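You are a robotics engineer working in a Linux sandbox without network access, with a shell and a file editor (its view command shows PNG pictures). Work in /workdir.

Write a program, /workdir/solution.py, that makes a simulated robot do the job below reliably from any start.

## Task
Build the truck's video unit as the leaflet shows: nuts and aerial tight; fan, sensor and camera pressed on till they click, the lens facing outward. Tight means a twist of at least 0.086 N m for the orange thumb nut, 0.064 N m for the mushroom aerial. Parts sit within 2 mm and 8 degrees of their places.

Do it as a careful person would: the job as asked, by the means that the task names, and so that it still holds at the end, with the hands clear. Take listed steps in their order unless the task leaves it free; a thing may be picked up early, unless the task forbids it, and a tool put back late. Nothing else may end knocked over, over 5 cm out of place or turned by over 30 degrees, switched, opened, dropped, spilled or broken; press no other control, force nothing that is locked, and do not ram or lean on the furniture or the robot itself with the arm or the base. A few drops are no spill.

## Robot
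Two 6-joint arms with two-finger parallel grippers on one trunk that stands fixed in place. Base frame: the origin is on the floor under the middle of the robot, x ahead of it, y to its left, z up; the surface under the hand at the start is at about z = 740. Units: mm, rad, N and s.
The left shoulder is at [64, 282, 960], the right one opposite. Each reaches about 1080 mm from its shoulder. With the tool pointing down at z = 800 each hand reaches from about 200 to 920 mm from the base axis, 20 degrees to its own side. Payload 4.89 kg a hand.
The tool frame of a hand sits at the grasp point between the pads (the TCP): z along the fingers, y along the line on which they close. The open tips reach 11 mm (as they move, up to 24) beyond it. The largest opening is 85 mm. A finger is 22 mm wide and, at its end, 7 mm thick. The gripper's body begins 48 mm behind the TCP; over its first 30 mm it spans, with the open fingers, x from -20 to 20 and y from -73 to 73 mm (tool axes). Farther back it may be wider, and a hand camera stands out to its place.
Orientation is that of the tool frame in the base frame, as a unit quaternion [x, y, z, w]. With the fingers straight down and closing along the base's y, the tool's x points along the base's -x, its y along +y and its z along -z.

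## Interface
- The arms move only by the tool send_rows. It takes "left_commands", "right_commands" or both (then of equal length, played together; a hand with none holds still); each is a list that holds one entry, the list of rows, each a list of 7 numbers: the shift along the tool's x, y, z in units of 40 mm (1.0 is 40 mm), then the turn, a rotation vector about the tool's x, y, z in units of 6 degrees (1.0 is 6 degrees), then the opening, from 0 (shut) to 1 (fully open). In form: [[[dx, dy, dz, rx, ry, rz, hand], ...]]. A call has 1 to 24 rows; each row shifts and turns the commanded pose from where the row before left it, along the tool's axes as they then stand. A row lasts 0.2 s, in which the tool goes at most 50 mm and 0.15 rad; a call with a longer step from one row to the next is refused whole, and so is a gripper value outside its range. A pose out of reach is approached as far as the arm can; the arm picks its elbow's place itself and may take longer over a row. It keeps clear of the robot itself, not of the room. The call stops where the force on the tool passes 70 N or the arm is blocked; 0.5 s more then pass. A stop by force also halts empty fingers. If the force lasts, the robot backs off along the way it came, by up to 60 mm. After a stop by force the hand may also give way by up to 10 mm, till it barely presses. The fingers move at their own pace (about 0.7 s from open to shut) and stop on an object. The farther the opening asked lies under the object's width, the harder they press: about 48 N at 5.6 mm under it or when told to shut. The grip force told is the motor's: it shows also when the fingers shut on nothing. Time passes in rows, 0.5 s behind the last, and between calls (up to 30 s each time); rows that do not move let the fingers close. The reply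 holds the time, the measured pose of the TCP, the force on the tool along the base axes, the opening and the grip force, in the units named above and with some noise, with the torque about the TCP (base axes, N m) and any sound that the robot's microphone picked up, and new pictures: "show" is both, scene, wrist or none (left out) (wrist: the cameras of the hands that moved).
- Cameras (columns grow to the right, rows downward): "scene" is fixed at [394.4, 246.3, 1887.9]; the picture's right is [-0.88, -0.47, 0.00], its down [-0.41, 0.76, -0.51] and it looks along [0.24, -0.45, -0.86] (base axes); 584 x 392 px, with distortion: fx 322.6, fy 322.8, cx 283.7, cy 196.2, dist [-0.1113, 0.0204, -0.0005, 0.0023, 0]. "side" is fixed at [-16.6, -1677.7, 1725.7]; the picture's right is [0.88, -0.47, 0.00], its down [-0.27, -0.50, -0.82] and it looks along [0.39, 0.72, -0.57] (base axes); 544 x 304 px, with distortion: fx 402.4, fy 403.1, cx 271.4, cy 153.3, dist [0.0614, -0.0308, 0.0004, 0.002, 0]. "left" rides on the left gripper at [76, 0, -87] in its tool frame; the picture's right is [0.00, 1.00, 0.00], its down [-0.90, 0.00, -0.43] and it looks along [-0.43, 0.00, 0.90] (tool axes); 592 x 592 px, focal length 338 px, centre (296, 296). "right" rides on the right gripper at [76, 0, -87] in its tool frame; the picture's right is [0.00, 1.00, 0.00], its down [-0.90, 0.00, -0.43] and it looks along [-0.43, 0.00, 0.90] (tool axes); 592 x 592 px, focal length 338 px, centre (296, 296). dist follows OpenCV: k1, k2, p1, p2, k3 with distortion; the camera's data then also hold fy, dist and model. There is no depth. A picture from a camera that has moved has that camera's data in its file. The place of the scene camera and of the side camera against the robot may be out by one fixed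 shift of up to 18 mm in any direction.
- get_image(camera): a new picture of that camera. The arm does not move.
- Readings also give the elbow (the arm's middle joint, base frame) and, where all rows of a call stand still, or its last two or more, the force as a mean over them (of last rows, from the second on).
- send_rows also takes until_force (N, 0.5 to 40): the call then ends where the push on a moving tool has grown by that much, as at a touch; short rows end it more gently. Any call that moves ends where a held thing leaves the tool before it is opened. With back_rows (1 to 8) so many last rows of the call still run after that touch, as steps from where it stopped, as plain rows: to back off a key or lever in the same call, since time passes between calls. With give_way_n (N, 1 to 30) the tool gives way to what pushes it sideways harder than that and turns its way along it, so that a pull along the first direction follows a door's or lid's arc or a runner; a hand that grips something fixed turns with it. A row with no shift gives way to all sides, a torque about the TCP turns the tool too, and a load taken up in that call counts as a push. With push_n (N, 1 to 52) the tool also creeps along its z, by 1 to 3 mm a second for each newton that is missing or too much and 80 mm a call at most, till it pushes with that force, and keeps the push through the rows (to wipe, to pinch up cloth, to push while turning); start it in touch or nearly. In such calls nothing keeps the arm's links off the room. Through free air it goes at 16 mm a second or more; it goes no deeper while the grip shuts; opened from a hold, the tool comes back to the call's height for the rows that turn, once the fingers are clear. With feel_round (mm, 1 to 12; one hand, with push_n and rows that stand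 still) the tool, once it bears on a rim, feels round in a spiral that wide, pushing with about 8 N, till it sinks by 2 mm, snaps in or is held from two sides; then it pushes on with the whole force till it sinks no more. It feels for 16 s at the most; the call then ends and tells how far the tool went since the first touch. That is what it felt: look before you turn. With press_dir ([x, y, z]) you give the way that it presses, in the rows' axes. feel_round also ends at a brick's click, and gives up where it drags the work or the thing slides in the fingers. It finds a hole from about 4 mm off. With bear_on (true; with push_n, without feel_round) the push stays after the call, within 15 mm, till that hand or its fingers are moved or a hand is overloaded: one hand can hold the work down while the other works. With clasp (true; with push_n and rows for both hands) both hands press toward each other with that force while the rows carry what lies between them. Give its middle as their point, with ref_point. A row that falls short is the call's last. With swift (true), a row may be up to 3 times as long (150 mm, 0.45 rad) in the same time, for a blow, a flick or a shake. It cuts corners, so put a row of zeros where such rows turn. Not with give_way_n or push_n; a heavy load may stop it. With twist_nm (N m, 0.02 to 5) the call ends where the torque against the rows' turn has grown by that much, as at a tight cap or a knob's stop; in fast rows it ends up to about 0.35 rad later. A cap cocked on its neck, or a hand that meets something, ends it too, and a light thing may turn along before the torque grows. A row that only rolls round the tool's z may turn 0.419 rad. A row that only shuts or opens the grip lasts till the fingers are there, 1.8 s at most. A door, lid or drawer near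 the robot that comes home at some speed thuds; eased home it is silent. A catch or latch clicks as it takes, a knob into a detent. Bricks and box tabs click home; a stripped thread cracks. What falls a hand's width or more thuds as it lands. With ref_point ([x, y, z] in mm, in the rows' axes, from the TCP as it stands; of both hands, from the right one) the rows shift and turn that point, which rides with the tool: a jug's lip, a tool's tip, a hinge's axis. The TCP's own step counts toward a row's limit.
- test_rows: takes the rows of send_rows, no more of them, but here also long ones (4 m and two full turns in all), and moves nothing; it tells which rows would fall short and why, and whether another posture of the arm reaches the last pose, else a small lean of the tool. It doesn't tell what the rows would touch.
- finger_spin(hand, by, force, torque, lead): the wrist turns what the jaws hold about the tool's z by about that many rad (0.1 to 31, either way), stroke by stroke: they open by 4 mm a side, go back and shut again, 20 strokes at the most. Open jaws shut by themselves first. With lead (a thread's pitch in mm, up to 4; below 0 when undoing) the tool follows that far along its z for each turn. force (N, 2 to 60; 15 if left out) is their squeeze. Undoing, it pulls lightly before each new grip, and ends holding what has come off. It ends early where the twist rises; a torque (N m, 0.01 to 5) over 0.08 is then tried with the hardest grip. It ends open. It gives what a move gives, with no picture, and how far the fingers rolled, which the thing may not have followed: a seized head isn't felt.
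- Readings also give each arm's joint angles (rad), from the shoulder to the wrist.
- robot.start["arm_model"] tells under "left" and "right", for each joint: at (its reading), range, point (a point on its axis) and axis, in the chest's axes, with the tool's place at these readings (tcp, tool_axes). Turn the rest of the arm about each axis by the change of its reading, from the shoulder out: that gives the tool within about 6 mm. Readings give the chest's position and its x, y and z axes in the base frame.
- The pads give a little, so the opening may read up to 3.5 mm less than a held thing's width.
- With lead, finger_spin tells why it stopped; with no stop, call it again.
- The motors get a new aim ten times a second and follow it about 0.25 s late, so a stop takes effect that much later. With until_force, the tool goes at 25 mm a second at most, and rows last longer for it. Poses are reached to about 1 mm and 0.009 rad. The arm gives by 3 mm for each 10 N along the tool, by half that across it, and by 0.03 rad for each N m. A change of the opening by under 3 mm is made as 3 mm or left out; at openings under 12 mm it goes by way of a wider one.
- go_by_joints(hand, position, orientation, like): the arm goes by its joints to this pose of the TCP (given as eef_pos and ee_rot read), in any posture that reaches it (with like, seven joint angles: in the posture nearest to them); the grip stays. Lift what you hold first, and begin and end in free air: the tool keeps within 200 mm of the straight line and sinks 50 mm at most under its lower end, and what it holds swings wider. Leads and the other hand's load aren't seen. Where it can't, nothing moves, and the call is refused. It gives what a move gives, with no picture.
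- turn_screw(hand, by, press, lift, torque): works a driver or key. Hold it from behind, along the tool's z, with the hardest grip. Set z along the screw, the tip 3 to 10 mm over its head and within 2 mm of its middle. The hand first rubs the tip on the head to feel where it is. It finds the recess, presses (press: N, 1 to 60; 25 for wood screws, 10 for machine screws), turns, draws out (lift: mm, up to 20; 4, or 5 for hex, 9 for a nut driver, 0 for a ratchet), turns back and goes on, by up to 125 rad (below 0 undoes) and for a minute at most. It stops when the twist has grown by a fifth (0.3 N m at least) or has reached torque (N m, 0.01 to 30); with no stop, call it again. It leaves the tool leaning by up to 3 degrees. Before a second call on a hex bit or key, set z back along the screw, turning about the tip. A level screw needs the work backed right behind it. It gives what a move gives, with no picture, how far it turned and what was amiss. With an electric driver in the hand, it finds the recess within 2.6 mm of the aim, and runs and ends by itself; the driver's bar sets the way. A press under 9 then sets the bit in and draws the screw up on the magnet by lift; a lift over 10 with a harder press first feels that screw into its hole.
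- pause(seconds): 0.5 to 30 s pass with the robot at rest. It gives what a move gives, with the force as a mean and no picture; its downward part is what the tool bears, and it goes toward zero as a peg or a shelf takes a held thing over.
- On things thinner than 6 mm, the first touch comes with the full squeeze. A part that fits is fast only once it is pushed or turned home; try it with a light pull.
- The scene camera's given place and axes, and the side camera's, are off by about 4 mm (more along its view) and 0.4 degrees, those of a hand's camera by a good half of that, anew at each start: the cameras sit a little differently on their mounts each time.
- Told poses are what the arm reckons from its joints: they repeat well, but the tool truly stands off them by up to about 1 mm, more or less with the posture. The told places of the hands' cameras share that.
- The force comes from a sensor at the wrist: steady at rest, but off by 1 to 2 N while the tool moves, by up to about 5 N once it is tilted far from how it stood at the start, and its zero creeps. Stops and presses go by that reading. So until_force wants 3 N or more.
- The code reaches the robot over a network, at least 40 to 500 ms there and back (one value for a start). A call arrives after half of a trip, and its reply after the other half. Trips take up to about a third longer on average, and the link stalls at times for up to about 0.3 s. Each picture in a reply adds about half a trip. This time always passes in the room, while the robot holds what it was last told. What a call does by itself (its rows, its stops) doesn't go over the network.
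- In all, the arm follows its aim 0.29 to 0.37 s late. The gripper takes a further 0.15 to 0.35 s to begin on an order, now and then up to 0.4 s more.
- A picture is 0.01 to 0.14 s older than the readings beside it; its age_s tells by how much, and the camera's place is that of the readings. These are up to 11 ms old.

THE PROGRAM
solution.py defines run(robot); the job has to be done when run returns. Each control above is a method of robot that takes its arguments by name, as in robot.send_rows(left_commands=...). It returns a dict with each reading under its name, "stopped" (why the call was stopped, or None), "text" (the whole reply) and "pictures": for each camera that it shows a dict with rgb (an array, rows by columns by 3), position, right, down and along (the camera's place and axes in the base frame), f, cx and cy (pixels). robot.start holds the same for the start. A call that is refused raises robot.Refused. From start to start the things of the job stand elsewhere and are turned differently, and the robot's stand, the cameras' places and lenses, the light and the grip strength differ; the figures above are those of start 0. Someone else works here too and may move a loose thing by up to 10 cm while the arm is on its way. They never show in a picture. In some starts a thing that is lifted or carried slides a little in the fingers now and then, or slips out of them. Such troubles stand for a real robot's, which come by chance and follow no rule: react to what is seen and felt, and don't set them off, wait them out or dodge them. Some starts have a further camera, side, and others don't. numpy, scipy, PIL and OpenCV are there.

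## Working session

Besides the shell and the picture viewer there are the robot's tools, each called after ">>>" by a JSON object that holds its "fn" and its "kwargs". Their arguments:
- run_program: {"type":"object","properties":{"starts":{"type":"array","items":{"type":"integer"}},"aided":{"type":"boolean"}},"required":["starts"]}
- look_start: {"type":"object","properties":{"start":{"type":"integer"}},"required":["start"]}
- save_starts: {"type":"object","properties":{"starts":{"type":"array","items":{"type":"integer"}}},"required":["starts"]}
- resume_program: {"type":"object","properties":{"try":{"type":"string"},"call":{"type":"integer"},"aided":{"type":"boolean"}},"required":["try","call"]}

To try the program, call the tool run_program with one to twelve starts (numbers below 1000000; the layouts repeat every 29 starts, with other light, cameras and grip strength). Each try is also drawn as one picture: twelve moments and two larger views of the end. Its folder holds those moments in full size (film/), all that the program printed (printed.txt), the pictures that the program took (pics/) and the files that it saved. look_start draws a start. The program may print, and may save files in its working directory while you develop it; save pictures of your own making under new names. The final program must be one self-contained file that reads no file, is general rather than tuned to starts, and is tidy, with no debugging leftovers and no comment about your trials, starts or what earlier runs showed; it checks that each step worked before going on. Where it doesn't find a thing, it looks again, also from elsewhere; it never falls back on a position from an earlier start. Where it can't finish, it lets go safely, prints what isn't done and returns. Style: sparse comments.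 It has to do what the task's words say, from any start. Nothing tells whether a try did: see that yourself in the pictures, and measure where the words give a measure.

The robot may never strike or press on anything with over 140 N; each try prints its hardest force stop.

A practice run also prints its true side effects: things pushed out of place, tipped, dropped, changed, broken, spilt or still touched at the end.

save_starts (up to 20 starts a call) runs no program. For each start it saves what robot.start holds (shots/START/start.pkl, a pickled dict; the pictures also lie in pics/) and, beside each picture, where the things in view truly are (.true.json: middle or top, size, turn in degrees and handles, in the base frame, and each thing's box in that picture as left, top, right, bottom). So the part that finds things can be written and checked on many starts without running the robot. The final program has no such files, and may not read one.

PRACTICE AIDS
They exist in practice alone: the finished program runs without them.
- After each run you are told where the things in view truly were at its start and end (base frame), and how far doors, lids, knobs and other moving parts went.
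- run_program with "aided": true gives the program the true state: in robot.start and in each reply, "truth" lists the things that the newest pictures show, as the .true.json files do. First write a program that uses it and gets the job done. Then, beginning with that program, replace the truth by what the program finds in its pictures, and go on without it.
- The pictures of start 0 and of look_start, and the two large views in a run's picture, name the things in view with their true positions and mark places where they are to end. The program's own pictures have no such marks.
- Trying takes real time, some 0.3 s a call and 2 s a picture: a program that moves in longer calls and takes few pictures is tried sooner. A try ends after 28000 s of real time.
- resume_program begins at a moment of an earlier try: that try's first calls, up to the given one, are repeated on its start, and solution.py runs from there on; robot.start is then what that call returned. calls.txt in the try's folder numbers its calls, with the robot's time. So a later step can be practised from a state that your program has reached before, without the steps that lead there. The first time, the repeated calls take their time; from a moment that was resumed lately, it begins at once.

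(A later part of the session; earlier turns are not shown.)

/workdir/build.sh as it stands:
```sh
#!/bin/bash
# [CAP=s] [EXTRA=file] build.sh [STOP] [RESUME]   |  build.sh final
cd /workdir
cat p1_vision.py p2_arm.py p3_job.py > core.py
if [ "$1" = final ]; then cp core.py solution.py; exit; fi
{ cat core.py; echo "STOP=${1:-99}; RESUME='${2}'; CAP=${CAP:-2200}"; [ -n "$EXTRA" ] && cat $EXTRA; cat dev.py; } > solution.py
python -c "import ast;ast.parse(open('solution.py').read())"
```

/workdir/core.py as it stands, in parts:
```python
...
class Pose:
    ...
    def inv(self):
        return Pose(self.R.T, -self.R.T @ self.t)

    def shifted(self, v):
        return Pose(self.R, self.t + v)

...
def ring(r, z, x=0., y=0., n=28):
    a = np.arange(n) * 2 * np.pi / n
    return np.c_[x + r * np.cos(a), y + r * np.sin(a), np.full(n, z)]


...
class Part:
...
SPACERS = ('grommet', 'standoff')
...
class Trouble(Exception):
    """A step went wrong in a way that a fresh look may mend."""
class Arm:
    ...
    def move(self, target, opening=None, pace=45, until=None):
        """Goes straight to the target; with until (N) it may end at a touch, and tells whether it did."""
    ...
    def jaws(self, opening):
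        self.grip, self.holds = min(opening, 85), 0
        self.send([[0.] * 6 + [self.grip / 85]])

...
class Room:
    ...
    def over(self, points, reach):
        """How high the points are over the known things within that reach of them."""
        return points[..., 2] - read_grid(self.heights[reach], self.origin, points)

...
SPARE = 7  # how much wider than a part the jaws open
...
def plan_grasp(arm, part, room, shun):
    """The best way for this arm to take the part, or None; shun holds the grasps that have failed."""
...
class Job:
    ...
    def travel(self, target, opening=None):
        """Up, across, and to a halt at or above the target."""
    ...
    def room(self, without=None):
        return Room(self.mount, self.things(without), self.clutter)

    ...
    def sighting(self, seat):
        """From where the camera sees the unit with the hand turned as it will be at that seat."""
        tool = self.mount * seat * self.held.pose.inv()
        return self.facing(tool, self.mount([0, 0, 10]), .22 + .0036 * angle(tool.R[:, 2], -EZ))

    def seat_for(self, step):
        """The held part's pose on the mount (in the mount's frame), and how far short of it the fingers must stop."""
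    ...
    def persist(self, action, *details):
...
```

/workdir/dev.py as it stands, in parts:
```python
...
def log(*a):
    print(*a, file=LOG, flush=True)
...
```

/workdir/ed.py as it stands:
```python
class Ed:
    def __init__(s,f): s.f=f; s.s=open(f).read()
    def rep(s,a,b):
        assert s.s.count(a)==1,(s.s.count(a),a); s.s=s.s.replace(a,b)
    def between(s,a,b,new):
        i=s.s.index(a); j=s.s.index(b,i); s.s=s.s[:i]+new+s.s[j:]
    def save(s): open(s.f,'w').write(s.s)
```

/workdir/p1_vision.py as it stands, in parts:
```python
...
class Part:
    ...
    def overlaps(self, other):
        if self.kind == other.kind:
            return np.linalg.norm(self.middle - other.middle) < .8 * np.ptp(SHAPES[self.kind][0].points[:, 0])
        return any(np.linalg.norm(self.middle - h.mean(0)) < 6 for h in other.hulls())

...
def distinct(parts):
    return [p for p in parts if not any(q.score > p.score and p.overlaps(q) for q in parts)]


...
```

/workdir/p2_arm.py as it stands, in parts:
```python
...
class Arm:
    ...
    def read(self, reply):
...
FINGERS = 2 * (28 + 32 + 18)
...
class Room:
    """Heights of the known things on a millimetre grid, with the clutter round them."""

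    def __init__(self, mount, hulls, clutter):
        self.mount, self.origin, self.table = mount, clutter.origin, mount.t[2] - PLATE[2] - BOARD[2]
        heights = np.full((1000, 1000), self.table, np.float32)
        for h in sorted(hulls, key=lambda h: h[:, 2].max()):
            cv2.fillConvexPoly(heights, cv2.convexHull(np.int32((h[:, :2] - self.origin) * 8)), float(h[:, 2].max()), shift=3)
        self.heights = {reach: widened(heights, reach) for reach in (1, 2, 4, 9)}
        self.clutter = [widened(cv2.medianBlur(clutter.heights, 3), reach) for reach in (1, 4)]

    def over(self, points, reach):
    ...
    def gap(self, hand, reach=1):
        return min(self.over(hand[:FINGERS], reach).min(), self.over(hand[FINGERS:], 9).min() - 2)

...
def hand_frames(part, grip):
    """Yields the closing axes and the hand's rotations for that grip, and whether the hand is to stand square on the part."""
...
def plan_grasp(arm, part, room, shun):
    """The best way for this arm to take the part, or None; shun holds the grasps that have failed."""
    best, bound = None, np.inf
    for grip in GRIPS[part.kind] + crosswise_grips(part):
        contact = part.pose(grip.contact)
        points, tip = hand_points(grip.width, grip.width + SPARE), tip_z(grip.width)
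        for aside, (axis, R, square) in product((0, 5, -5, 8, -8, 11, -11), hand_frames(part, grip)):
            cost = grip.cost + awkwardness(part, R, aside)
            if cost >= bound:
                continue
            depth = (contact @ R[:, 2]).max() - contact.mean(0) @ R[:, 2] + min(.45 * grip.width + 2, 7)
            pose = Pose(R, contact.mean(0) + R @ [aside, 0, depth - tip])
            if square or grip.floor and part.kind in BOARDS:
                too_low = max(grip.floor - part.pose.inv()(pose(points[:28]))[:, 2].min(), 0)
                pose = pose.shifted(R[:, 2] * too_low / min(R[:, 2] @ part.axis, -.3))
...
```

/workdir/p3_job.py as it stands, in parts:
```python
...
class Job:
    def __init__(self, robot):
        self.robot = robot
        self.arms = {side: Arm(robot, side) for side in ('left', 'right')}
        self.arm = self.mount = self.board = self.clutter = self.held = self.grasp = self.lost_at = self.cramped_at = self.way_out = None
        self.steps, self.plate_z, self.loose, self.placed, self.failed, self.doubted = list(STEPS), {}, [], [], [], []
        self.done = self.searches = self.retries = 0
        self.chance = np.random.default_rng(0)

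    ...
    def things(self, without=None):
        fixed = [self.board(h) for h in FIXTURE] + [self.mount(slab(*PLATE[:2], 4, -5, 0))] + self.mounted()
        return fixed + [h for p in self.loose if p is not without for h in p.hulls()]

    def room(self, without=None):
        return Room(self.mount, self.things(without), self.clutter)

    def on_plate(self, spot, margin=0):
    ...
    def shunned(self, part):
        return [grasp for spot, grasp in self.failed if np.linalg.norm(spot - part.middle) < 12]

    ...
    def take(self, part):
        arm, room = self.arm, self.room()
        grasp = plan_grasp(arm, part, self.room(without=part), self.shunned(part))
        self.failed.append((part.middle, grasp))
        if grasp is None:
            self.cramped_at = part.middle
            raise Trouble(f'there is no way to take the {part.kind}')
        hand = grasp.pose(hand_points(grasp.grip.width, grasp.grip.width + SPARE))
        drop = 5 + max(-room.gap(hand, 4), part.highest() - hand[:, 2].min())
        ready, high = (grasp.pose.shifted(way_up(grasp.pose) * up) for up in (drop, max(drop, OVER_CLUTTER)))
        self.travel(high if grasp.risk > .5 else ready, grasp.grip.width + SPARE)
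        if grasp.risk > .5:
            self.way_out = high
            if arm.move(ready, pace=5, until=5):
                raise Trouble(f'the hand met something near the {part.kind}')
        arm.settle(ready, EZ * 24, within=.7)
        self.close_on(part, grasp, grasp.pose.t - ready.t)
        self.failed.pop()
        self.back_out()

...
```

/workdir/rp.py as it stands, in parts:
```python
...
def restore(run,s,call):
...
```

```bash
cd /workdir && cat > m8.py <<'E'
# which flat resting places on the plate can the sensor / fan be taken from?
from rp import *
import sys
from multiprocessing import Pool
kind=sys.argv[1]; call={'sensor':560,'fan':500}[kind]
job=restore('035',1071,int(sys.argv[2])); print([p.kind for p in job.placed][-3:],job.arm.side)
job.loose=[]; room=job.room(); r=12 if kind=='sensor' else 16
def one(a):
    x,y=a; p=Part(kind,job.mount*Pose(np.eye(3),[x,y,0 if abs(x)<80 and abs(y)<34 else -5]))
    body=np.vstack([p.pose(ring(q,0)) for q in np.linspace(1,r-1,6)])
    if (room.over(body,1)<-1.5).any(): return ' '
    g=plan_grasp(job.arm,p,room,[])
    return 'X' if g is None else '.' if g.cost<15 else 'o'
xs=range(-90,91,4); ys=range(-56,57,4)
with Pool(2) as p: R=p.map(one,[(x,y) for y in ys for x in xs],8)
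for i,y in enumerate(ys): print('%4d'%y,''.join(R[i*len(xs):(i+1)*len(xs)]))
print(R.count('X'),R.count('o'),R.count('.'))
E
grep CHECKPOINT runs/035_start1071/log.txt | sed -n 13,16p
```

```text
CHECKPOINT call 499 step 12 t1021 cpu 39
CHECKPOINT call 530 step 13 t1065 cpu 43
CHECKPOINT call 563 step 14 t1114 cpu 45
CHECKPOINT call 585 step 14 t1149 cpu 46
```

```bash
cd /workdir && cat > e1.py <<'E'
from ed import *
v=Ed('p1_vision.py')
v.rep("""    return [p for p in parts if not any(q.score > p.score and p.overlaps(q) for q in parts)]
""","""    parts = sorted(parts, key=lambda p: -p.score)
    return [p for i, p in enumerate(parts) if not any(p.overlaps(q) for q in parts[:i])]
""")
v.save()
E
python e1.py && ./build.sh 99 && time python m8.py sensor 563
```

```text
['nut', 'fan', 'camera'] left
 -56 ..............................................
 -52 .       ..............................       .
 -48          ............................         
 -44                                               
 -40                                               
 -36                                               
 -32    ........ooo                  o..........   
 -28    ......oooX                   o.o     ...   
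 -24    ..       X                    o       ..   
 -20    .                             .       ..   
 -16                                  .       ..   
 -12                                  o       ..   
  -8                                  oo     o..   
  -4                                  XoX   oo..   
   0                                  XoX     ..   
   4                                  XX       .   
   8                                  o            
  12                                  o            
  16                                  .            
  20    .                             .            
  24    ..       o                    .            
  28    ..........o                   oo       .   
  32    ...........                  oooX     ..   
  36                                               
  40                                               
  44                                               
  48         ..............................       .
  52 ..............................................
  56 ..............................................
9 27 307
real	0m31.066s
user	1m0.525s
sys	0m0.068s
```

```bash
cd /workdir && cat > e1.py <<'E'
from ed import *
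a=Ed('p2_arm.py')
a.rep("for reach in (1, 2, 4, 9)}\n","for reach in (1, 2, 4, 9)}\n        self.berth = 9  # for the hand behind its fingers\n")
a.rep("self.over(hand[FINGERS:], 9).min() - 2)","self.over(hand[FINGERS:], self.berth).min() - 2)")
a.save()
E
python e1.py && ./build.sh 99 && cat > m8.py <<'E'
# which flat resting places on the plate can the sensor / fan be taken from?
from rp import *
import sys
from multiprocessing import Pool
kind=sys.argv[1]
job=restore('035',1071,int(sys.argv[2])); job.loose=[]; room=job.room(); r=12 if kind=='sensor' else 16; room.berth=int(sys.argv[3]); arm=job.arms['right']
def one(a):
    x,y=a; p=Part(kind,job.mount*Pose(np.eye(3),[x,y,0]))
    if np.hypot(max(abs(x)-26,0),max(abs(y)-26,0))<r-(0 if kind=='sensor' else 0) or np.hypot(x-58,y+17)<r+2.2 or np.hypot(x-62,y-17)<r+6: return ' '
    g=plan_grasp(arm,p,room,[])
    return 'X' if g is None else '.' if g.cost<15 else 'o'
xs=range(34,71,2); ys=range(-32,33,2)
with Pool(2) as p: R=p.map(one,[(x,y) for y in ys for x in xs],8)
for i,x in enumerate(xs): print('%4d'%x,''.join(R[i::len(xs)]))
print(R.count('X'),R.count('o'),R.count('.'))
E
python m8.py sensor 563 9; python m8.py sensor 563 4
```

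```text
  34                                  
  36                                  
  38 oooooooo.ooXXXXXXXXXXXooo...ooooo
  40 oo...o...ooXXXXXXXXXXXoo...o.oooo
  42 .o..o.....ooooXXXXXXoooo.....oooo
  44 ..ooo..  oooooXXXXXXooo.....ooooo
  46 ..oo        oooooXXoo        oooo
  48 ..o          oXXXXX            oo
  50 ..            XoXX              X
  52 ..            oXXX              o
  54 .              XX                
  56 .              oo                
  58 .              o                 
  60 .              o                 
  62 .              o                 
  64 ..            oo                 
  66 ..            oo                 
  68 ...          oooo                
  70 ....        oooo.                
50 97 61
  34                                  
  36                                  
  38 .o...o....ooXXXXXXXoooo.......ooo
  40 .o.......oooooXXXXXXoo.........oo
  42 ..........oooooooXXooo........ooo
  44 ..ooo..  oooooXXXXXooo........ooo
  46 ..oo        ooooooooo        oooo
  48 ..o          oXXXXX            oo
  50 ..            oooX              o
  52 ..            ooXX              o
  54 .              oo                
  56 .              oo                
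  58 .              o                 
  60 .              o                 
  62 .              o                 
  64 ..            oo                 
  66 ..            oo                 
  68 ...          o..o                
  70 ....        .oo..                
28 89 91
```

```bash
cd /workdir && cat > e1.py <<'E'
from ed import *
a=Ed('p2_arm.py')
a.rep("""    best, bound = None, np.inf
""","""    best, bound = None, np.inf
    asides = np.array([0, 5, -5, 8, -8, 11, -11]) * (1, .87, .6)[shun.count(None) % 3]
""")
a.rep("product((0, 5, -5, 8, -8, 11, -11), hand_frames(part, grip))","product(asides, hand_frames(part, grip))")
a.save()
E
python e1.py && ./build.sh 99 && sed -i 's/g=plan_grasp(arm,p,room,\[\])/g=plan_grasp(arm,p,room,[]) or plan_grasp(arm,p,room,[None]) or plan_grasp(arm,p,room,[None,None])/' m8.py && python m8.py sensor 563 4
```

```text
  34                                  
  36                                  
  38 .o...o....ooooooooooooo.......ooo
  40 .o.......oooooXXXXoooo.........oo
  42 ..........oooooooXoooo........ooo
  44 ..ooo..  ooooooooooooo........ooo
  46 ..oo        ooooooooo        oooo
  48 ..o          oooooo            oo
  50 ..            oooo              o
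  52 ..            oooo              o
  54 .              oo                
  56 .              oo                
  58 .              o                 
  60 .              o                 
  62 .              o                 
  64 ..            oo                 
  66 ..            oo                 
  68 ...          o..o                
  70 ....        .oo..                
5 112 91
```

```bash
cd /workdir && cat > e1.py <<'E'
from ed import *
a=Ed('p2_arm.py')
a.rep("    def __init__(self, mount, hulls, clutter):\n","    def __init__(self, mount, hulls, clutter, berth):\n")
a.rep("        self.berth = 9  # for the hand behind its fingers\n","        self.berth = berth  # for the hand behind its fingers\n")
a.save()
j=Ed('p3_job.py')
j.rep('''    def room(self, without=None):
        return Room(self.mount, self.things(without), self.clutter)
''','''    def room(self, without=None, berth=9):
        return Room(self.mount, self.things(without), self.clutter, berth)
''')
j.rep('''        arm, room = self.arm, self.room()
        grasp = plan_grasp(arm, part, self.room(without=part), self.shunned(part))
''','''        arm, room, shun = self.arm, self.room(), self.shunned(part)
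        grasp = plan_grasp(arm, part, self.room(part, 4 if None in shun else 9), shun)
''')
j.save()
E
python e1.py && ./build.sh 99; cat > m9.py <<'E'
from rp import *
for d in sorted(glob.glob('runs/01[1-9]_start*')+glob.glob('runs/02[0-6]_start*')+glob.glob('runs/03*_start*')):
    if not os.path.exists(d+'/log.txt'): continue
    L=open(d+'/log.txt').read().split('\n'); kind=''; ctx=''; M=None; prev=pos=None
    for i,l in enumerate(L):
        t=l.strip()
        if t.startswith('< close_on'): kind=t.split()[2][1:]
        if t.startswith('> ') and t.split()[1] in('thread_on','set_down','take','slant'): ctx=t.split()[1]
        if t.startswith('< check_hold'): ctx+='+seen'
        g=re.match(r'< check_mount P\((.*?)\|',t)
        if g: M=np.array(g[1].split(),float)
        g=re.match(r'#\d+ t\S+ .*?-> \[(.*?)\]',t)
        if g: prev,pos=pos,np.array(g[1].split(','),float)
        if 'TROUBLE the part slipped' in t and M is not None: print(d[5:],kind,ctx,(prev-M).round().astype(int),(pos-M).round().astype(int))
E
python m9.py
```

```text
011_start0 purple thread_on [  -6 -152   23] [  -6 -152   84]
011_start26 sensor thread_on+seen [-16 -57  85] [-16 -56  42]
012_start19 grommet thread_on [-88  56  82] [-23  45  82]
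012_start25 standoff set_down+seen [-76  45  88] [-76  46  39]
014_start40 fan thread_on [74 20 82] [71 17 82]
014_start47 nut thread_on [ -12 -121   82] [-80 -13  80]
015_start28 camera thread_on [ -7 249  88] [ -4 170  88]
015_start36 standoff thread_on [ -64 -243   84] [ -7 -39  84]
019_start83 standoff thread_on [ -82 -171   83] [ 19 -35  84]
019_start84 standoff thread_on [-50 195  84] [-61  69  82]
019_start84 nut set_down [-74 158  84] [-25 154  84]
019_start86 green thread_on [-133  -51   89] [41  0 86]
019_start86 fan thread_on [153 234 108] [63 40 87]
019_start87 purple thread_on [  89 -167   23] [  89 -167   84]
019_start91 standoff thread_on [ 134 -253  112] [  84 -115  100]
019_start91 purple thread_on [-136 -132   87] [-30 -52  85]
021_start117 standoff set_down+seen [-77  -1  88] [-76   0  38]
021_start123 green thread_on [-24 161  84] [-16 121  85]
023_start213 grommet thread_on [-105  -66   21] [-106  -66   84]
023_start213 green thread_on [-131  164   89] [  0 -39  86]
023_start215 standoff thread_on [-132 -167   84] [ -89 -122   83]
023_start218 nut thread_on [  5 130  83] [  0 118  82]
024_start213 standoff thread_on [ -79 -200   21] [ -79 -200   81]
025_start145 purple set_down [  0 -46  22] [  0 -46  80]
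035_start1071 sensor thread_on+seen [-14 -57  83] [-14 -57  39]
035_start1112 green thread_on [-130  166   20] [-130  166   88]
035_start1112 camera thread_on [-10 183  88] [ -7 101  89]
035_start1113 nut thread_on [-35 124  84] [-42  99  83]
```

```bash
cd /workdir && cat > x_drop2.py <<'E'

DROPPED = set()
class GiveUp(Exception): pass
_thread, _locate = Job.thread_on, Job.locate
def _thread_on(self, step):
    if step.kind in SPACERS and step not in DROPPED:
        DROPPED.add(step)
        rng = np.random.default_rng(int(self.mount.t[0] * 1e6) + self.robot.n)
        seat = self.seat_for(step)[0]
        if rng.random() < .6:
            tool = self.sighting(seat)
            at = [rng.uniform(-55, 55), rng.uniform(-35, 35), 0]
            self.travel(tool.shifted((self.mount(at) - tool(self.held.middle)) * [1, 1, 0]))
        else:
            at = [step.x + rng.uniform(-5, 5), step.y + rng.uniform(-5, 5), step.entry + rng.uniform(10, 25)]
            tool = self.mount * Pose(seat.R, at) * self.held.pose.inv()
            self.travel(tool); self.arm.move(tool)
        self.arm.jaws(self.grasp.grip.width + SPARE)
        log('DROP', step.kind, np.round(at))
        raise Trouble('dropped ' + step.kind)
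    return _thread(self, step)
def _locate_(self, kind):
    try: return _locate(self, kind)
    except Trouble: raise GiveUp(kind)
def _build(self):
    while self.done < len(self.steps):
        self.retries = 0
        try: self.persist(self.install)
        except (GiveUp, Trouble):
            kind = self.steps[self.done].kind
            print('GAVE UP', kind); log('GAVE UP', kind)
            return
Job.thread_on, Job.locate, Job.build = _thread_on, _locate_, _build
E
for i in 1 2 3; do cp p${i}_*.py bak/p${i}_v5.py; done; CAP=2400 EXTRA=x_drop2.py ./build.sh 10
```

```text
(no output)
```

>>> {"fn": "run_program", "kwargs": {"starts": [165,166,167,168,169,170,171,172,173,174], "aided": true}}

```text
start 165: the program ran to its end; ended at 934 s after 638 calls; force stops 0; side effects: none; picture: runs/036_start165/film.png
truly, at the start (base frame, mm): red grommet middle [793.0, 69.0, 751.0], turned 132.0 degrees; brass standoff middle [747.0, 190.0, 753.0], turned -119.0 degrees; red grommet middle [760.0, 158.0, 751.0], turned -80.0 degrees; brass standoff middle [639.0, 175.0, 753.0], turned -122.0 degrees; red grommet middle [713.0, -86.0, 751.0], turned -32.0 degrees; brass standoff middle [786.0, -191.0, 753.0], turned -116.0 degrees; red grommet middle [776.0, -72.0, 751.0], turned -16.0 degrees; brass standoff middle [835.0, -176.0, 745.0], turned 95.0 degrees; green power board middle [811.0, 271.0, 752.0], turned -168.0 degrees; purple transmitter board middle [618.0, -139.0, 756.0], turned 146.0 degrees; orange thumb nut middle [697.0, 164.0, 754.0], turned -151.0 degrees; orange thumb nut middle [591.0, 201.0, 748.0], turned -163.0 degrees; round fan middle [830.0, -70.0, 751.0], turned 75.0 degrees; white camera middle [675.0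, 312.0, 758.0], turned -148.0 degrees; yellow position sensor middle [753.0, -150.0, 753.0], turned 57.0 degrees; mushroom aerial middle [648.0, 75.0, 755.0], turned -172.0 degrees
truly, at the end (base frame, mm): red grommet middle [694.0, 76.0, 756.0], turned 157.0 degrees; brass standoff middle [695.0, 76.0, 770.0], turned -7.0 degrees; red grommet middle [694.0, 36.0, 756.0], turned 30.0 degrees; brass standoff middle [694.0, 36.0, 770.0], turned -156.0 degrees; brass standoff middle [734.0, 36.0, 770.0], turned -88.0 degrees; brass standoff middle [734.0, 75.0, 770.0], turned -120.0 degrees; green power board middle [714.0, 56.0, 767.0], turned -90.0 degrees; purple transmitter board middle [715.0, 55.0, 787.0], turned -90.0 degrees; orange thumb nut middle [697.0, 164.0, 754.0], turned -151.0 degrees; orange thumb nut middle [591.0, 201.0, 748.0], turned -163.0 degrees; round fan middle [830.0, -70.0, 751.0], turned 75.0 degrees; white camera middle [675.0, 313.0, 758.0], turned -148.0 degrees; yellow position sensor middle [753.0, -150.0, 753.0], turned 57.0 degrees; mushroom aerial middle [647.0, 76.0, 755.0], turned -172.0 degrees; caddy middle [632.0, 417.0, 757.0], turned -90.0 degrees; folded club t-shirt middle [651.0, -328.0, 771.0], turned -89.0 degrees
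dropped grommet; trying again
the part slipped out of the fingers; trying again
dropped grommet; trying again
dropped grommet; trying again
dropped standoff; trying again
dropped standoff; trying again
the hand met something near the standoff; trying again
the fingers met something over the standoff; trying again
the fingers met something over the standoff; trying again
dropped standoff; trying again
dropped standoff; trying again
placed 10 t 934 cpu 25

start 166: the program ran to its end; ended at 1023 s after 831 calls; force stops 0; side effects: none; picture: runs/036_start166/film.png
truly, at the start (base frame, mm): red grommet middle [817.0, 234.0, 751.0], turned 155.0 degrees; brass standoff middle [676.0, 176.0, 753.0], turned -16.0 degrees; red grommet middle [701.0, 319.0, 745.0], turned 92.0 degrees; brass standoff middle [815.0, -89.0, 753.0], turned -142.0 degrees; red grommet middle [849.0, -18.0, 751.0], turned -15.0 degrees; brass standoff middle [717.0, -192.0, 753.0], turned -126.0 degrees; red grommet middle [777.0, 215.0, 751.0], turned -78.0 degrees; brass standoff middle [884.0, -205.0, 745.0], turned 21.0 degrees; green power board middle [756.0, 272.0, 752.0], turned -2.0 degrees; purple transmitter board middle [692.0, 12.0, 756.0], turned -89.0 degrees; orange thumb nut middle [849.0, -167.0, 754.0], turned -97.0 degrees; orange thumb nut middle [663.0, 77.0, 754.0], turned -159.0 degrees; round fan middle [639.0, 242.0, 749.0], turned 153.0 degrees; white camera middle [897.0, 212.0, 754.0], turned 81.0 degrees; yellow position sensor middle [741.0, -56.0, 753.0], turned 159.0 degrees; mushroom aerial middle [720.0, -148.0, 755.0], turned 111.0 degrees
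truly, at the end (base frame, mm): red grommet middle [784.0, 34.0, 756.0], turned 99.0 degrees; brass standoff middle [744.0, 74.0, 770.0], turned -15.0 degrees; brass standoff middle [784.0, 34.0, 770.0], turned 145.0 degrees; brass standoff middle [782.0, 57.0, 768.0], turned -90.0 degrees; brass standoff middle [784.0, 74.0, 770.0], turned -93.0 degrees; green power board middle [764.0, 54.0, 767.0], turned -90.0 degrees; purple transmitter board middle [692.0, 12.0, 756.0], turned -89.0 degrees; orange thumb nut middle [849.0, -167.0, 754.0], turned -97.0 degrees; orange thumb nut middle [662.0, 77.0, 754.0], turned -159.0 degrees; round fan middle [638.0, 242.0, 749.0], turned 153.0 degrees; white camera middle [897.0, 212.0, 754.0], turned 81.0 degrees; yellow position sensor middle [741.0, -56.0, 753.0], turned 159.0 degrees; mushroom aerial middle [719.0, -148.0, 755.0], turned 112.0 degrees; caddy middle [682.0, 417.0, 757.0], turned -90.0 degrees; folded club t-shirt middle [701.0, -328.0, 771.0], turned -89.0 degrees; folded club t-shirt middle [699.0, -336.0, 750.0], turned -91.0 degrees
dropped grommet; trying again
dropped grommet; trying again
dropped grommet; trying again
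dropped grommet; trying again
the part slipped out of the fingers; trying again
the part slipped out of the fingers; trying again
dropped standoff; trying again
the hand met something near the standoff; trying again
the fingers met something over the standoff; trying again
the fingers met something over the standoff; trying again
dropped standoff; trying again
there is no way to take the standoff; trying again
there is no way to take the standoff; trying again
there is no way to take the standoff; trying again
the fingers met something over the standoff; trying again
there is no way to take the standoff; trying again
the fingers met something over the standoff; trying again
the fingers met something over the standoff; trying again
there is no way to take the standoff; trying again
there is no way to take the standoff; trying again
the fingers met something over the standoff
GAVE UP standoff
placed 8 t 1023 cpu 40

start 167: the program ran to its end; ended at 1027 s after 662 calls; force stops 0; side effects: none; picture: runs/036_start167/film.png
truly, at the start (base frame, mm): red grommet middle [613.0, 301.0, 751.0], turned -96.0 degrees; brass standoff middle [483.0, 174.0, 747.0], turned 58.0 degrees; red grommet middle [689.0, 128.0, 751.0], turned -153.0 degrees; brass standoff middle [586.0, -46.0, 753.0], turned -122.0 degrees; red grommet middle [486.0, 229.0, 745.0], turned 95.0 degrees; brass standoff middle [658.0, -61.0, 753.0], turned -167.0 degrees; red grommet middle [555.0, 271.0, 751.0], turned 124.0 degrees; brass standoff middle [627.0, -42.0, 753.0], turned 74.0 degrees; green power board middle [710.0, 282.0, 752.0], turned 17.0 degrees; purple transmitter board middle [493.0, 73.0, 754.0], turned -95.0 degrees; orange thumb nut middle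 [694.0, -67.0, 754.0], turned -101.0 degrees; orange thumb nut middle [692.0, -15.0, 754.0], turned -68.0 degrees; round fan middle [738.0, 71.0, 749.0], turned -164.0 degrees; white camera middle [637.0, 228.0, 760.0], turned -117.0 degrees; yellow position sensor middle [508.0, -155.0, 753.0], turned 145.0 degrees; mushroom aerial middle [576.0, -112.0, 755.0], turned -109.0 degrees
truly, at the end (base frame, mm): brass standoff middle [616.0, 32.0, 770.0], turned 62.0 degrees; red grommet middle [595.0, 36.0, 756.0], turned -129.0 degrees; brass standoff middle [628.0, 32.0, 770.0], turned 120.0 degrees; brass standoff middle [594.0, 76.0, 770.0], turned 146.0 degrees; red grommet middle [635.0, 35.0, 756.0], turned 141.0 degrees; brass standoff middle [635.0, 36.0, 784.0], turned 13.0 degrees; green power board middle [615.0, 55.0, 767.0], turned -90.0 degrees; purple transmitter board middle [492.0, 73.0, 754.0], turned -95.0 degrees; orange thumb nut middle [694.0, -67.0, 754.0], turned -101.0 degrees; orange thumb nut middle [692.0, -14.0, 754.0], turned -68.0 degrees; round fan middle [738.0, 71.0, 749.0], turned -164.0 degrees; yellow position sensor middle [508.0, -155.0, 753.0], turned 145.0 degrees; mushroom aerial middle [574.0, -111.0, 755.0], turned -109.0 degrees; folded club t-shirt middle [551.0, -328.0, 771.0], turned -89.0 degrees; caddy middle [532.0, 417.0, 757.0], turned -90.0 degrees; folded club t-shirt middle [549.0, -336.0, 750.0], turned -91.0 degrees
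dropped grommet; trying again
dropped grommet; trying again
dropped grommet; trying again
dropped grommet; trying again
dropped standoff; trying again
the fingers did not get the standoff; trying again
dropped standoff; trying again
the fingers met something over the standoff; trying again
the fingers met something over the standoff; trying again
the fingers met something over the standoff; trying again
the fingers met something over the standoff; trying again
the fingers met something over the standoff; trying again
there is no way to take the standoff; trying again
the fingers met something over the standoff; trying again
the fingers met something over the standoff; trying again
there is no way to take the standoff
GAVE UP standoff
placed 7 t 1027 cpu 36

start 168: the program ran to its end; ended at 919 s after 723 calls; force stops 0; side effects: none; picture: runs/036_start168/film.png
truly, at the start (base frame, mm): red grommet middle [533.0, 83.0, 745.0], turned 92.0 degrees; brass standoff middle [674.0, -193.0, 753.0], turned 2.0 degrees; red grommet middle [734.0, 293.0, 751.0], turned -159.0 degrees; brass standoff middle [740.0, 197.0, 753.0], turned 131.0 degrees; red grommet middle [787.0, 248.0, 746.0], turned -92.0 degrees; brass standoff middle [793.0, 57.0, 747.0], turned 35.0 degrees; red grommet middle [721.0, 98.0, 751.0], turned 155.0 degrees; brass standoff middle [531.0, 156.0, 747.0], turned -123.0 degrees; green power board middle [665.0, 190.0, 752.0], turned -90.0 degrees; purple transmitter board middle [561.0, -88.0, 756.0], turned -161.0 degrees; orange thumb nut middle [755.0, -179.0, 754.0], turned -43.0 degrees; orange thumb nut middle [579.0, 39.0, 754.0], turned -68.0 degrees; round fan middle [620.0, 259.0, 751.0], turned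 66.0 degrees; white camera middle [564.0, 288.0, 760.0], turned -126.0 degrees; yellow position sensor middle [797.0, -120.0, 747.0], turned 70.0 degrees; mushroom aerial middle [749.0, -44.0, 756.0], turned -145.0 degrees
truly, at the end (base frame, mm): red grommet middle [646.0, 34.0, 756.0], turned -8.0 degrees; red grommet middle [685.0, 34.0, 756.0], turned -154.0 degrees; brass standoff middle [646.0, 34.0, 770.0], turned -106.0 degrees; brass standoff middle [685.0, 34.0, 770.0], turned -126.0 degrees; green power board middle [665.0, 54.0, 767.0], turned -90.0 degrees; purple transmitter board middle [665.0, 54.0, 787.0], turned -90.0 degrees; orange thumb nut middle [585.0, 23.0, 754.0], turned -69.0 degrees; round fan middle [620.0, 259.0, 751.0], turned 66.0 degrees; white camera middle [564.0, 288.0, 760.0], turned -126.0 degrees; yellow position sensor middle [797.0, -120.0, 747.0], turned 70.0 degrees; mushroom aerial middle [706.0, -56.0, 755.0], turned 165.0 degrees; caddy middle [582.0, 417.0, 757.0], turned -90.0 degrees; folded club t-shirt middle [601.0, -328.0, 771.0], turned -89.0 degrees; folded club t-shirt middle [599.0, -336.0, 750.0], turned -91.0 degrees; stopwatch middle [721.0, 437.0, 748.0], turned -82.0 degrees; transponder middle [715.0, 360.0, 748.0], turned -102.0 degrees
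dropped grommet; trying again
dropped grommet; trying again
dropped grommet; trying again
dropped grommet; trying again
dropped standoff; trying again
dropped standoff; trying again
the part slipped out of the fingers; trying again
the fingers met something over the standoff; trying again
dropped standoff; trying again
the fingers met something over the standoff; trying again
the fingers met something over the standoff; trying again
dropped standoff; trying again
placed 10 t 919 cpu 30

start 169: the program ran to its end; ended at 1124 s after 661 calls; force stops 0; side effects: video nut on the floor; picture: runs/036_start169/film.png
truly, at the start (base frame, mm): red grommet middle [699.0, 106.0, 751.0], turned -128.0 degrees; brass standoff middle [823.0, -7.0, 753.0], turned 13.0 degrees; red grommet middle [893.0, 195.0, 745.0], turned 158.0 degrees; brass standoff middle [847.0, -144.0, 753.0], turned -127.0 degrees; red grommet middle [696.0, 158.0, 751.0], turned -169.0 degrees; brass standoff middle [633.0, -71.0, 747.0], turned -168.0 degrees; red grommet middle [740.0, 258.0, 751.0], turned -171.0 degrees; brass standoff middle [832.0, 57.0, 753.0], turned -38.0 degrees; green power board middle [748.0, 195.0, 752.0], turned 116.0 degrees; purple transmitter board middle [661.0, 20.0, 756.0], turned 44.0 degrees; orange thumb nut middle [657.0, 221.0, 754.0], turned 161.0 degrees; orange thumb nut middle [846.0, 137.0, 754.0], turned -92.0 degrees; round fan middle [849.0, 256.0, 751.0], turned 125.0 degrees; white camera middle [668.0, 289.0, 760.0], turned 179.0 degrees; yellow position sensor middle [876.0, 45.0, 753.0], turned -59.0 degrees; mushroom aerial middle [810.0, 190.0, 756.0], turned -88.0 degrees
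truly, at the end (base frame, mm): red grommet middle [785.0, 35.0, 756.0], turned -55.0 degrees; brass standoff middle [745.0, 75.0, 770.0], turned -6.0 degrees; red grommet middle [785.0, 75.0, 756.0], turned -57.0 degrees; brass standoff middle [853.0, 107.0, 751.0], turned 55.0 degrees; red grommet middle [745.0, 75.0, 756.0], turned -49.0 degrees; brass standoff middle [785.0, 34.0, 770.0], turned 169.0 degrees; brass standoff middle [761.0, 70.0, 768.0], turned -101.0 degrees; green power board middle [765.0, 54.0, 767.0], turned -90.0 degrees; purple transmitter board middle [661.0, 20.0, 756.0], turned 44.0 degrees; orange thumb nut middle [450.0, 254.0, 8.0], turned 169.0 degrees; orange thumb nut middle [850.0, 124.0, 754.0], turned -120.0 degrees; round fan middle [849.0, 255.0, 751.0], turned 125.0 degrees; white camera middle [668.0, 288.0, 760.0], turned 179.0 degrees; yellow position sensor middle [876.0, 44.0, 753.0], turned -59.0 degrees; mushroom aerial middle [794.0, 234.0, 755.0], turned -164.0 degrees; caddy middle [682.0, 417.0, 757.0], turned -90.0 degrees
dropped grommet; trying again
dropped grommet; trying again
dropped grommet; trying again
dropped grommet; trying again
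dropped standoff; trying again
dropped standoff; trying again
the fingers did not get the standoff; trying again
the fingers met something over the standoff; trying again
the fingers met something over the standoff; trying again
the fingers met something over the standoff; trying again
the fingers met something over the standoff; trying again
the fingers met something over the standoff; trying again
the fingers met something over the standoff; trying again
the fingers met something over the standoff; trying again
the fingers met something over the standoff
GAVE UP standoff
placed 7 t 1123 cpu 28

start 170: the program ran to its end; ended at 1052 s after 727 calls; force stops 0; side effects: none; picture: runs/036_start170/film.png
truly, at the start (base frame, mm): red grommet middle [633.0, 258.0, 745.0], turned 19.0 degrees; brass standoff middle [683.0, -115.0, 753.0], turned 67.0 degrees; red grommet middle [839.0, -36.0, 751.0], turned -52.0 degrees; brass standoff middle [721.0, -176.0, 753.0], turned -5.0 degrees; red grommet middle [755.0, 287.0, 751.0], turned 153.0 degrees; brass standoff middle [645.0, 4.0, 747.0], turned 122.0 degrees; red grommet middle [900.0, 118.0, 745.0], turned 68.0 degrees; brass standoff middle [875.0, 56.0, 753.0], turned 173.0 degrees; green power board middle [857.0, 283.0, 752.0], turned -5.0 degrees; purple transmitter board middle [633.0, -66.0, 753.0], turned 179.0 degrees; orange thumb nut middle [684.0, 328.0, 748.0], turned 94.0 degrees; orange thumb nut middle [709.0, 165.0, 754.0], turned 151.0 degrees; round fan middle [856.0, -95.0, 751.0], turned 176.0 degrees; white camera middle [822.0, 170.0, 760.0], turned -160.0 degrees; yellow position sensor middle [887.0, -155.0, 750.0], turned -44.0 degrees; mushroom aerial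 middle [846.0, 20.0, 755.0], turned 5.0 degrees
truly, at the end (base frame, mm): red grommet middle [785.0, 34.0, 756.0], turned -8.0 degrees; brass standoff middle [745.0, 35.0, 770.0], turned 7.0 degrees; red grommet middle [745.0, 34.0, 756.0], turned 159.0 degrees; brass standoff middle [785.0, 34.0, 770.0], turned -143.0 degrees; green power board middle [765.0, 55.0, 767.0], turned -90.0 degrees; purple transmitter board middle [765.0, 55.0, 787.0], turned -90.0 degrees; orange thumb nut middle [684.0, 328.0, 748.0], turned 94.0 degrees; orange thumb nut middle [709.0, 165.0, 754.0], turned 151.0 degrees; round fan middle [856.0, -95.0, 751.0], turned 176.0 degrees; white camera middle [823.0, 169.0, 760.0], turned -160.0 degrees; yellow position sensor middle [887.0, -155.0, 750.0], turned -44.0 degrees; mushroom aerial middle [852.0, 7.0, 755.0], turned -76.0 degrees; caddy middle [682.0, 417.0, 757.0], turned -90.0 degrees; folded club t-shirt middle [701.0, -328.0, 771.0], turned -89.0 degrees; folded club t-shirt middle [699.0, -336.0, 750.0], turned -91.0 degrees
dropped grommet; trying again
dropped grommet; trying again
the fingers did not get the grommet; trying again
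the fingers met something over the standoff; trying again
dropped grommet; trying again
the left arm fell short; trying again
the left arm fell short; trying again
the left arm fell short; trying again
the grommet does not reach its place as it is held; trying again
dropped grommet; trying again
dropped standoff; trying again
dropped standoff; trying again
dropped standoff; trying again
dropped standoff; trying again
placed 10 t 1052 cpu 28

start 171: the program ran to its end; ended at 961 s after 747 calls; force stops 0; side effects: none; picture: runs/036_start171/film.png
truly, at the start (base frame, mm): red grommet middle [653.0, 295.0, 751.0], turned 59.0 degrees; brass standoff middle [573.0, 319.0, 745.0], turned -176.0 degrees; red grommet middle [797.0, 266.0, 745.0], turned 158.0 degrees; brass standoff middle [591.0, 121.0, 753.0], turned 138.0 degrees; red grommet middle [542.0, 17.0, 746.0], turned -91.0 degrees; brass standoff middle [798.0, -177.0, 747.0], turned -154.0 degrees; red grommet middle [798.0, 97.0, 745.0], turned -63.0 degrees; brass standoff middle [618.0, -186.0, 753.0], turned -172.0 degrees; green power board middle [650.0, 228.0, 752.0], turned -79.0 degrees; purple transmitter board middle [750.0, -83.0, 756.0], turned 130.0 degrees; orange thumb nut middle [592.0, 209.0, 754.0], turned 37.0 degrees; orange thumb nut middle [641.0, -92.0, 754.0], turned 172.0 degrees; round fan middle [593.0, 67.0, 751.0], turned 26.0 degrees; white camera middle [729.0, 241.0, 760.0], turned -48.0 degrees; yellow position sensor middle [789.0, -11.0, 747.0], turned -172.0 degrees; mushroom aerial middle [648.0, -137.0, 755.0], turned 180.0 degrees
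truly, at the end (base frame, mm): red grommet middle [685.0, 34.0, 756.0], turned -164.0 degrees; brass standoff middle [662.0, 33.0, 768.0], turned -82.0 degrees; red grommet middle [686.0, 75.0, 756.0], turned -175.0 degrees; brass standoff middle [645.0, 75.0, 770.0], turned -84.0 degrees; brass standoff middle [685.0, 74.0, 770.0], turned -168.0 degrees; red grommet middle [646.0, 74.0, 756.0], turned 29.0 degrees; brass standoff middle [686.0, 35.0, 770.0], turned -101.0 degrees; green power board middle [666.0, 55.0, 767.0], turned -89.0 degrees; purple transmitter board middle [750.0, -83.0, 756.0], turned 130.0 degrees; orange thumb nut middle [592.0, 209.0, 754.0], turned 37.0 degrees; orange thumb nut middle [636.0, -91.0, 754.0], turned 167.0 degrees; round fan middle [593.0, 67.0, 751.0], turned 26.0 degrees; white camera middle [729.0, 240.0, 760.0], turned -48.0 degrees; yellow position sensor middle [789.0, -11.0, 747.0], turned -172.0 degrees; mushroom aerial middle [738.0, 140.0, 755.0], turned 164.0 degrees; caddy middle [582.0, 417.0, 757.0], turned -90.0 degrees
dropped grommet; trying again
the part slipped out of the fingers; trying again
dropped grommet; trying again
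dropped grommet; trying again
dropped grommet; trying again
dropped standoff; trying again
dropped standoff; trying again
dropped standoff; trying again
the fingers met something over the standoff; trying again
dropped standoff; trying again
the fingers met something over the standoff; trying again
the fingers met something over the standoff; trying again
the fingers met something over the standoff; trying again
the fingers met something over the standoff; trying again
the fingers met something over the standoff; trying again
the fingers met something over the standoff; trying again
the fingers met something over the standoff
GAVE UP standoff
placed 8 t 961 cpu 30

start 172: the program ran to its end; ended at 985 s after 701 calls; force stops 0; side effects: none; picture: runs/036_start172/film.png
truly, at the start (base frame, mm): red grommet middle [748.0, 316.0, 745.0], turned 92.0 degrees; brass standoff middle [660.0, -133.0, 753.0], turned 54.0 degrees; red grommet middle [554.0, 66.0, 751.0], turned -25.0 degrees; brass standoff middle [599.0, 120.0, 753.0], turned -32.0 degrees; red grommet middle [603.0, -141.0, 751.0], turned 39.0 degrees; brass standoff middle [701.0, -192.0, 753.0], turned -42.0 degrees; red grommet middle [626.0, -97.0, 751.0], turned -102.0 degrees; brass standoff middle [534.0, -108.0, 747.0], turned -11.0 degrees; green power board middle [531.0, 293.0, 750.0], turned 1.0 degrees; purple transmitter board middle [657.0, 196.0, 756.0], turned -33.0 degrees; orange thumb nut middle [740.0, 131.0, 754.0], turned -43.0 degrees; orange thumb nut middle [558.0, 131.0, 754.0], turned 44.0 degrees; round fan middle [649.0, 281.0, 751.0], turned 115.0 degrees; white camera middle [801.0, 281.0, 754.0], turned 125.0 degrees; yellow position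 sensor middle [769.0, -65.0, 753.0], turned 94.0 degrees; mushroom aerial middle [783.0, -144.0, 753.0], turned -12.0 degrees
truly, at the end (base frame, mm): brass standoff middle [686.0, 75.0, 770.0], turned -34.0 degrees; red grommet middle [646.0, 35.0, 756.0], turned 88.0 degrees; brass standoff middle [681.0, 59.0, 770.0], turned 62.0 degrees; brass standoff middle [646.0, 75.0, 770.0], turned -134.0 degrees; red grommet middle [686.0, 35.0, 756.0], turned -82.0 degrees; brass standoff middle [686.0, 35.0, 770.0], turned -24.0 degrees; green power board middle [666.0, 55.0, 767.0], turned -90.0 degrees; purple transmitter board middle [657.0, 196.0, 756.0], turned -33.0 degrees; orange thumb nut middle [740.0, 131.0, 754.0], turned -43.0 degrees; orange thumb nut middle [559.0, 131.0, 754.0], turned 44.0 degrees; round fan middle [649.0, 281.0, 751.0], turned 115.0 degrees; white camera middle [801.0, 281.0, 754.0], turned 125.0 degrees; yellow position sensor middle [769.0, -65.0, 753.0], turned 94.0 degrees; mushroom aerial middle [782.0, -149.0, 753.0], turned -77.0 degrees; caddy middle [582.0, 417.0, 757.0], turned -90.0 degrees; folded club t-shirt middle [601.0, -328.0, 771.0], turned -89.0 degrees
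dropped grommet; trying again
dropped grommet; trying again
dropped grommet; trying again
dropped grommet; trying again
dropped standoff; trying again
the fingers did not get the standoff; trying again
dropped standoff; trying again
dropped standoff; trying again
there is no way to take the standoff; trying again
there is no way to take the standoff; trying again
the fingers met something over the standoff; trying again
the fingers met something over the standoff; trying again
there is no way to take the standoff; trying again
there is no way to take the standoff; trying again
the fingers met something over the standoff; trying again
the fingers met something over the standoff; trying again
there is no way to take the standoff
GAVE UP standoff
placed 8 t 985 cpu 34

start 173: the program ran to its end; ended at 1135 s after 809 calls; force stops 0; side effects: none; picture: runs/036_start173/film.png
truly, at the start (base frame, mm): red grommet middle [579.0, 97.0, 751.0], turned -14.0 degrees; brass standoff middle [688.0, 160.0, 753.0], turned 102.0 degrees; red grommet middle [619.0, 285.0, 751.0], turned 114.0 degrees; brass standoff middle [560.0, 230.0, 753.0], turned 104.0 degrees; red grommet middle [696.0, 211.0, 751.0], turned -146.0 degrees; brass standoff middle [799.0, 9.0, 747.0], turned 151.0 degrees; red grommet middle [611.0, 65.0, 751.0], turned 114.0 degrees; brass standoff middle [651.0, 161.0, 753.0], turned 10.0 degrees; green power board middle [534.0, 4.0, 750.0], turned -69.0 degrees; purple transmitter board middle [681.0, -65.0, 756.0], turned -2.0 degrees; orange thumb nut middle [786.0, 128.0, 750.0], turned 50.0 degrees; orange thumb nut middle [733.0, -42.0, 754.0], turned -138.0 degrees; round fan middle [781.0, 289.0, 750.0], turned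 -167.0 degrees; white camera middle [662.0, 301.0, 760.0], turned 155.0 degrees; yellow position sensor middle [660.0, -134.0, 753.0], turned 11.0 degrees; mushroom aerial middle [555.0, -95.0, 752.0], turned 136.0 degrees
truly, at the end (base frame, mm): red grommet middle [645.0, 74.0, 756.0], turned -36.0 degrees; brass standoff middle [650.0, 49.0, 768.0], turned -9.0 degrees; red grommet middle [646.0, 34.0, 756.0], turned -83.0 degrees; brass standoff middle [686.0, 74.0, 770.0], turned 105.0 degrees; brass standoff middle [686.0, 34.0, 770.0], turned 128.0 degrees; brass standoff middle [646.0, 74.0, 770.0], turned 121.0 degrees; green power board middle [665.0, 54.0, 767.0], turned -90.0 degrees; purple transmitter board middle [681.0, -65.0, 756.0], turned -2.0 degrees; orange thumb nut middle [786.0, 128.0, 750.0], turned 42.0 degrees; orange thumb nut middle [734.0, -43.0, 754.0], turned -138.0 degrees; round fan middle [781.0, 288.0, 750.0], turned -167.0 degrees; white camera middle [662.0, 301.0, 760.0], turned 155.0 degrees; yellow position sensor middle [661.0, -135.0, 753.0], turned 11.0 degrees; mushroom aerial middle [557.0, 25.0, 752.0], turned -83.0 degrees; caddy middle [582.0, 417.0, 757.0], turned -90.0 degrees; folded club t-shirt middle [601.0, -328.0, 771.0], turned -89.0 degrees
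the fingers did not get the grommet; trying again
dropped grommet; trying again
dropped grommet; trying again
the part slipped out of the fingers; trying again
dropped grommet; trying again
dropped grommet; trying again
dropped standoff; trying again
dropped standoff; trying again
dropped standoff; trying again
dropped standoff; trying again
the fingers met something over the standoff; trying again
the fingers met something over the standoff; trying again
the fingers met something over the standoff; trying again
the fingers met something over the standoff; trying again
the fingers met something over the standoff; trying again
the fingers met something over the standoff; trying again
the fingers met something over the standoff; trying again
there is no way to take the standoff
GAVE UP standoff
placed 8 t 1135 cpu 33

start 174: the program ran to its end; ended at 1373 s after 835 calls; force stops 0; side effects: none; picture: runs/036_start174/film.png
truly, at the start (base frame, mm): brass standoff middle [617.0, -99.0, 753.0], turned 111.0 degrees; red grommet middle [850.0, 45.0, 745.0], turned -93.0 degrees; brass standoff middle [739.0, 161.0, 753.0], turned -113.0 degrees; red grommet middle [735.0, 232.0, 751.0], turned -102.0 degrees; brass standoff middle [582.0, -37.0, 747.0], turned 39.0 degrees; red grommet middle [683.0, 255.0, 751.0], turned -117.0 degrees; brass standoff middle [756.0, -184.0, 753.0], turned -20.0 degrees; green power board middle [594.0, 195.0, 751.0], turned 1.0 degrees; purple transmitter board middle [803.0, -112.0, 756.0], turned -171.0 degrees; orange thumb nut middle [835.0, 184.0, 750.0], turned 26.0 degrees; orange thumb nut middle [788.0, -170.0, 754.0], turned -3.0 degrees; round fan middle [684.0, 166.0, 751.0], turned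 177.0 degrees; white camera middle [723.0, 280.0, 760.0], turned 127.0 degrees; yellow position sensor middle [836.0, 90.0, 750.0], turned 49.0 degrees; mushroom aerial middle [876.0, -19.0, 749.0], turned -171.0 degrees; folded club t-shirt middle [651.0, -328.0, 771.0], turned -89.0 degrees
truly, at the end (base frame, mm): brass standoff middle [736.0, 75.0, 778.0], turned -113.0 degrees; brass standoff middle [732.0, 65.0, 768.0], turned 35.0 degrees; brass standoff middle [735.0, 36.0, 770.0], turned 8.0 degrees; green power board middle [715.0, 55.0, 767.0], turned -90.0 degrees; purple transmitter board middle [803.0, -112.0, 756.0], turned -171.0 degrees; orange thumb nut middle [835.0, 183.0, 750.0], turned 20.0 degrees; orange thumb nut middle [788.0, -170.0, 754.0], turned -3.0 degrees; round fan middle [684.0, 166.0, 751.0], turned 177.0 degrees; white camera middle [723.0, 280.0, 760.0], turned 127.0 degrees; yellow position sensor middle [836.0, 90.0, 750.0], turned 49.0 degrees; mushroom aerial middle [876.0, -13.0, 750.0], turned -40.0 degrees; caddy middle [632.0, 417.0, 757.0], turned -90.0 degrees; folded club t-shirt middle [651.0, -328.0, 771.0], turned -89.0 degrees; folded club t-shirt middle [649.0, -336.0, 750.0], turned -91.0 degrees
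dropped grommet; trying again
dropped grommet; trying again
dropped grommet; trying again
dropped grommet; trying again
dropped standoff; trying again
dropped standoff; trying again
dropped standoff; trying again
there is no way to take the standoff; trying again
the fingers met something over the standoff; trying again
there is no way to take the standoff; trying again
the fingers met something over the standoff; trying again
the fingers met something over the standoff; trying again
the fingers met something over the standoff; trying again
the fingers did not get the standoff; trying again
the fingers met something over the standoff; trying again
the fingers met something over the standoff; trying again
the fingers met something over the standoff; trying again
the fingers met something over the standoff; trying again
the fingers met something over the standoff; trying again
the fingers did not get the standoff
GAVE UP standoff
placed 8 t 1373 cpu 44
```

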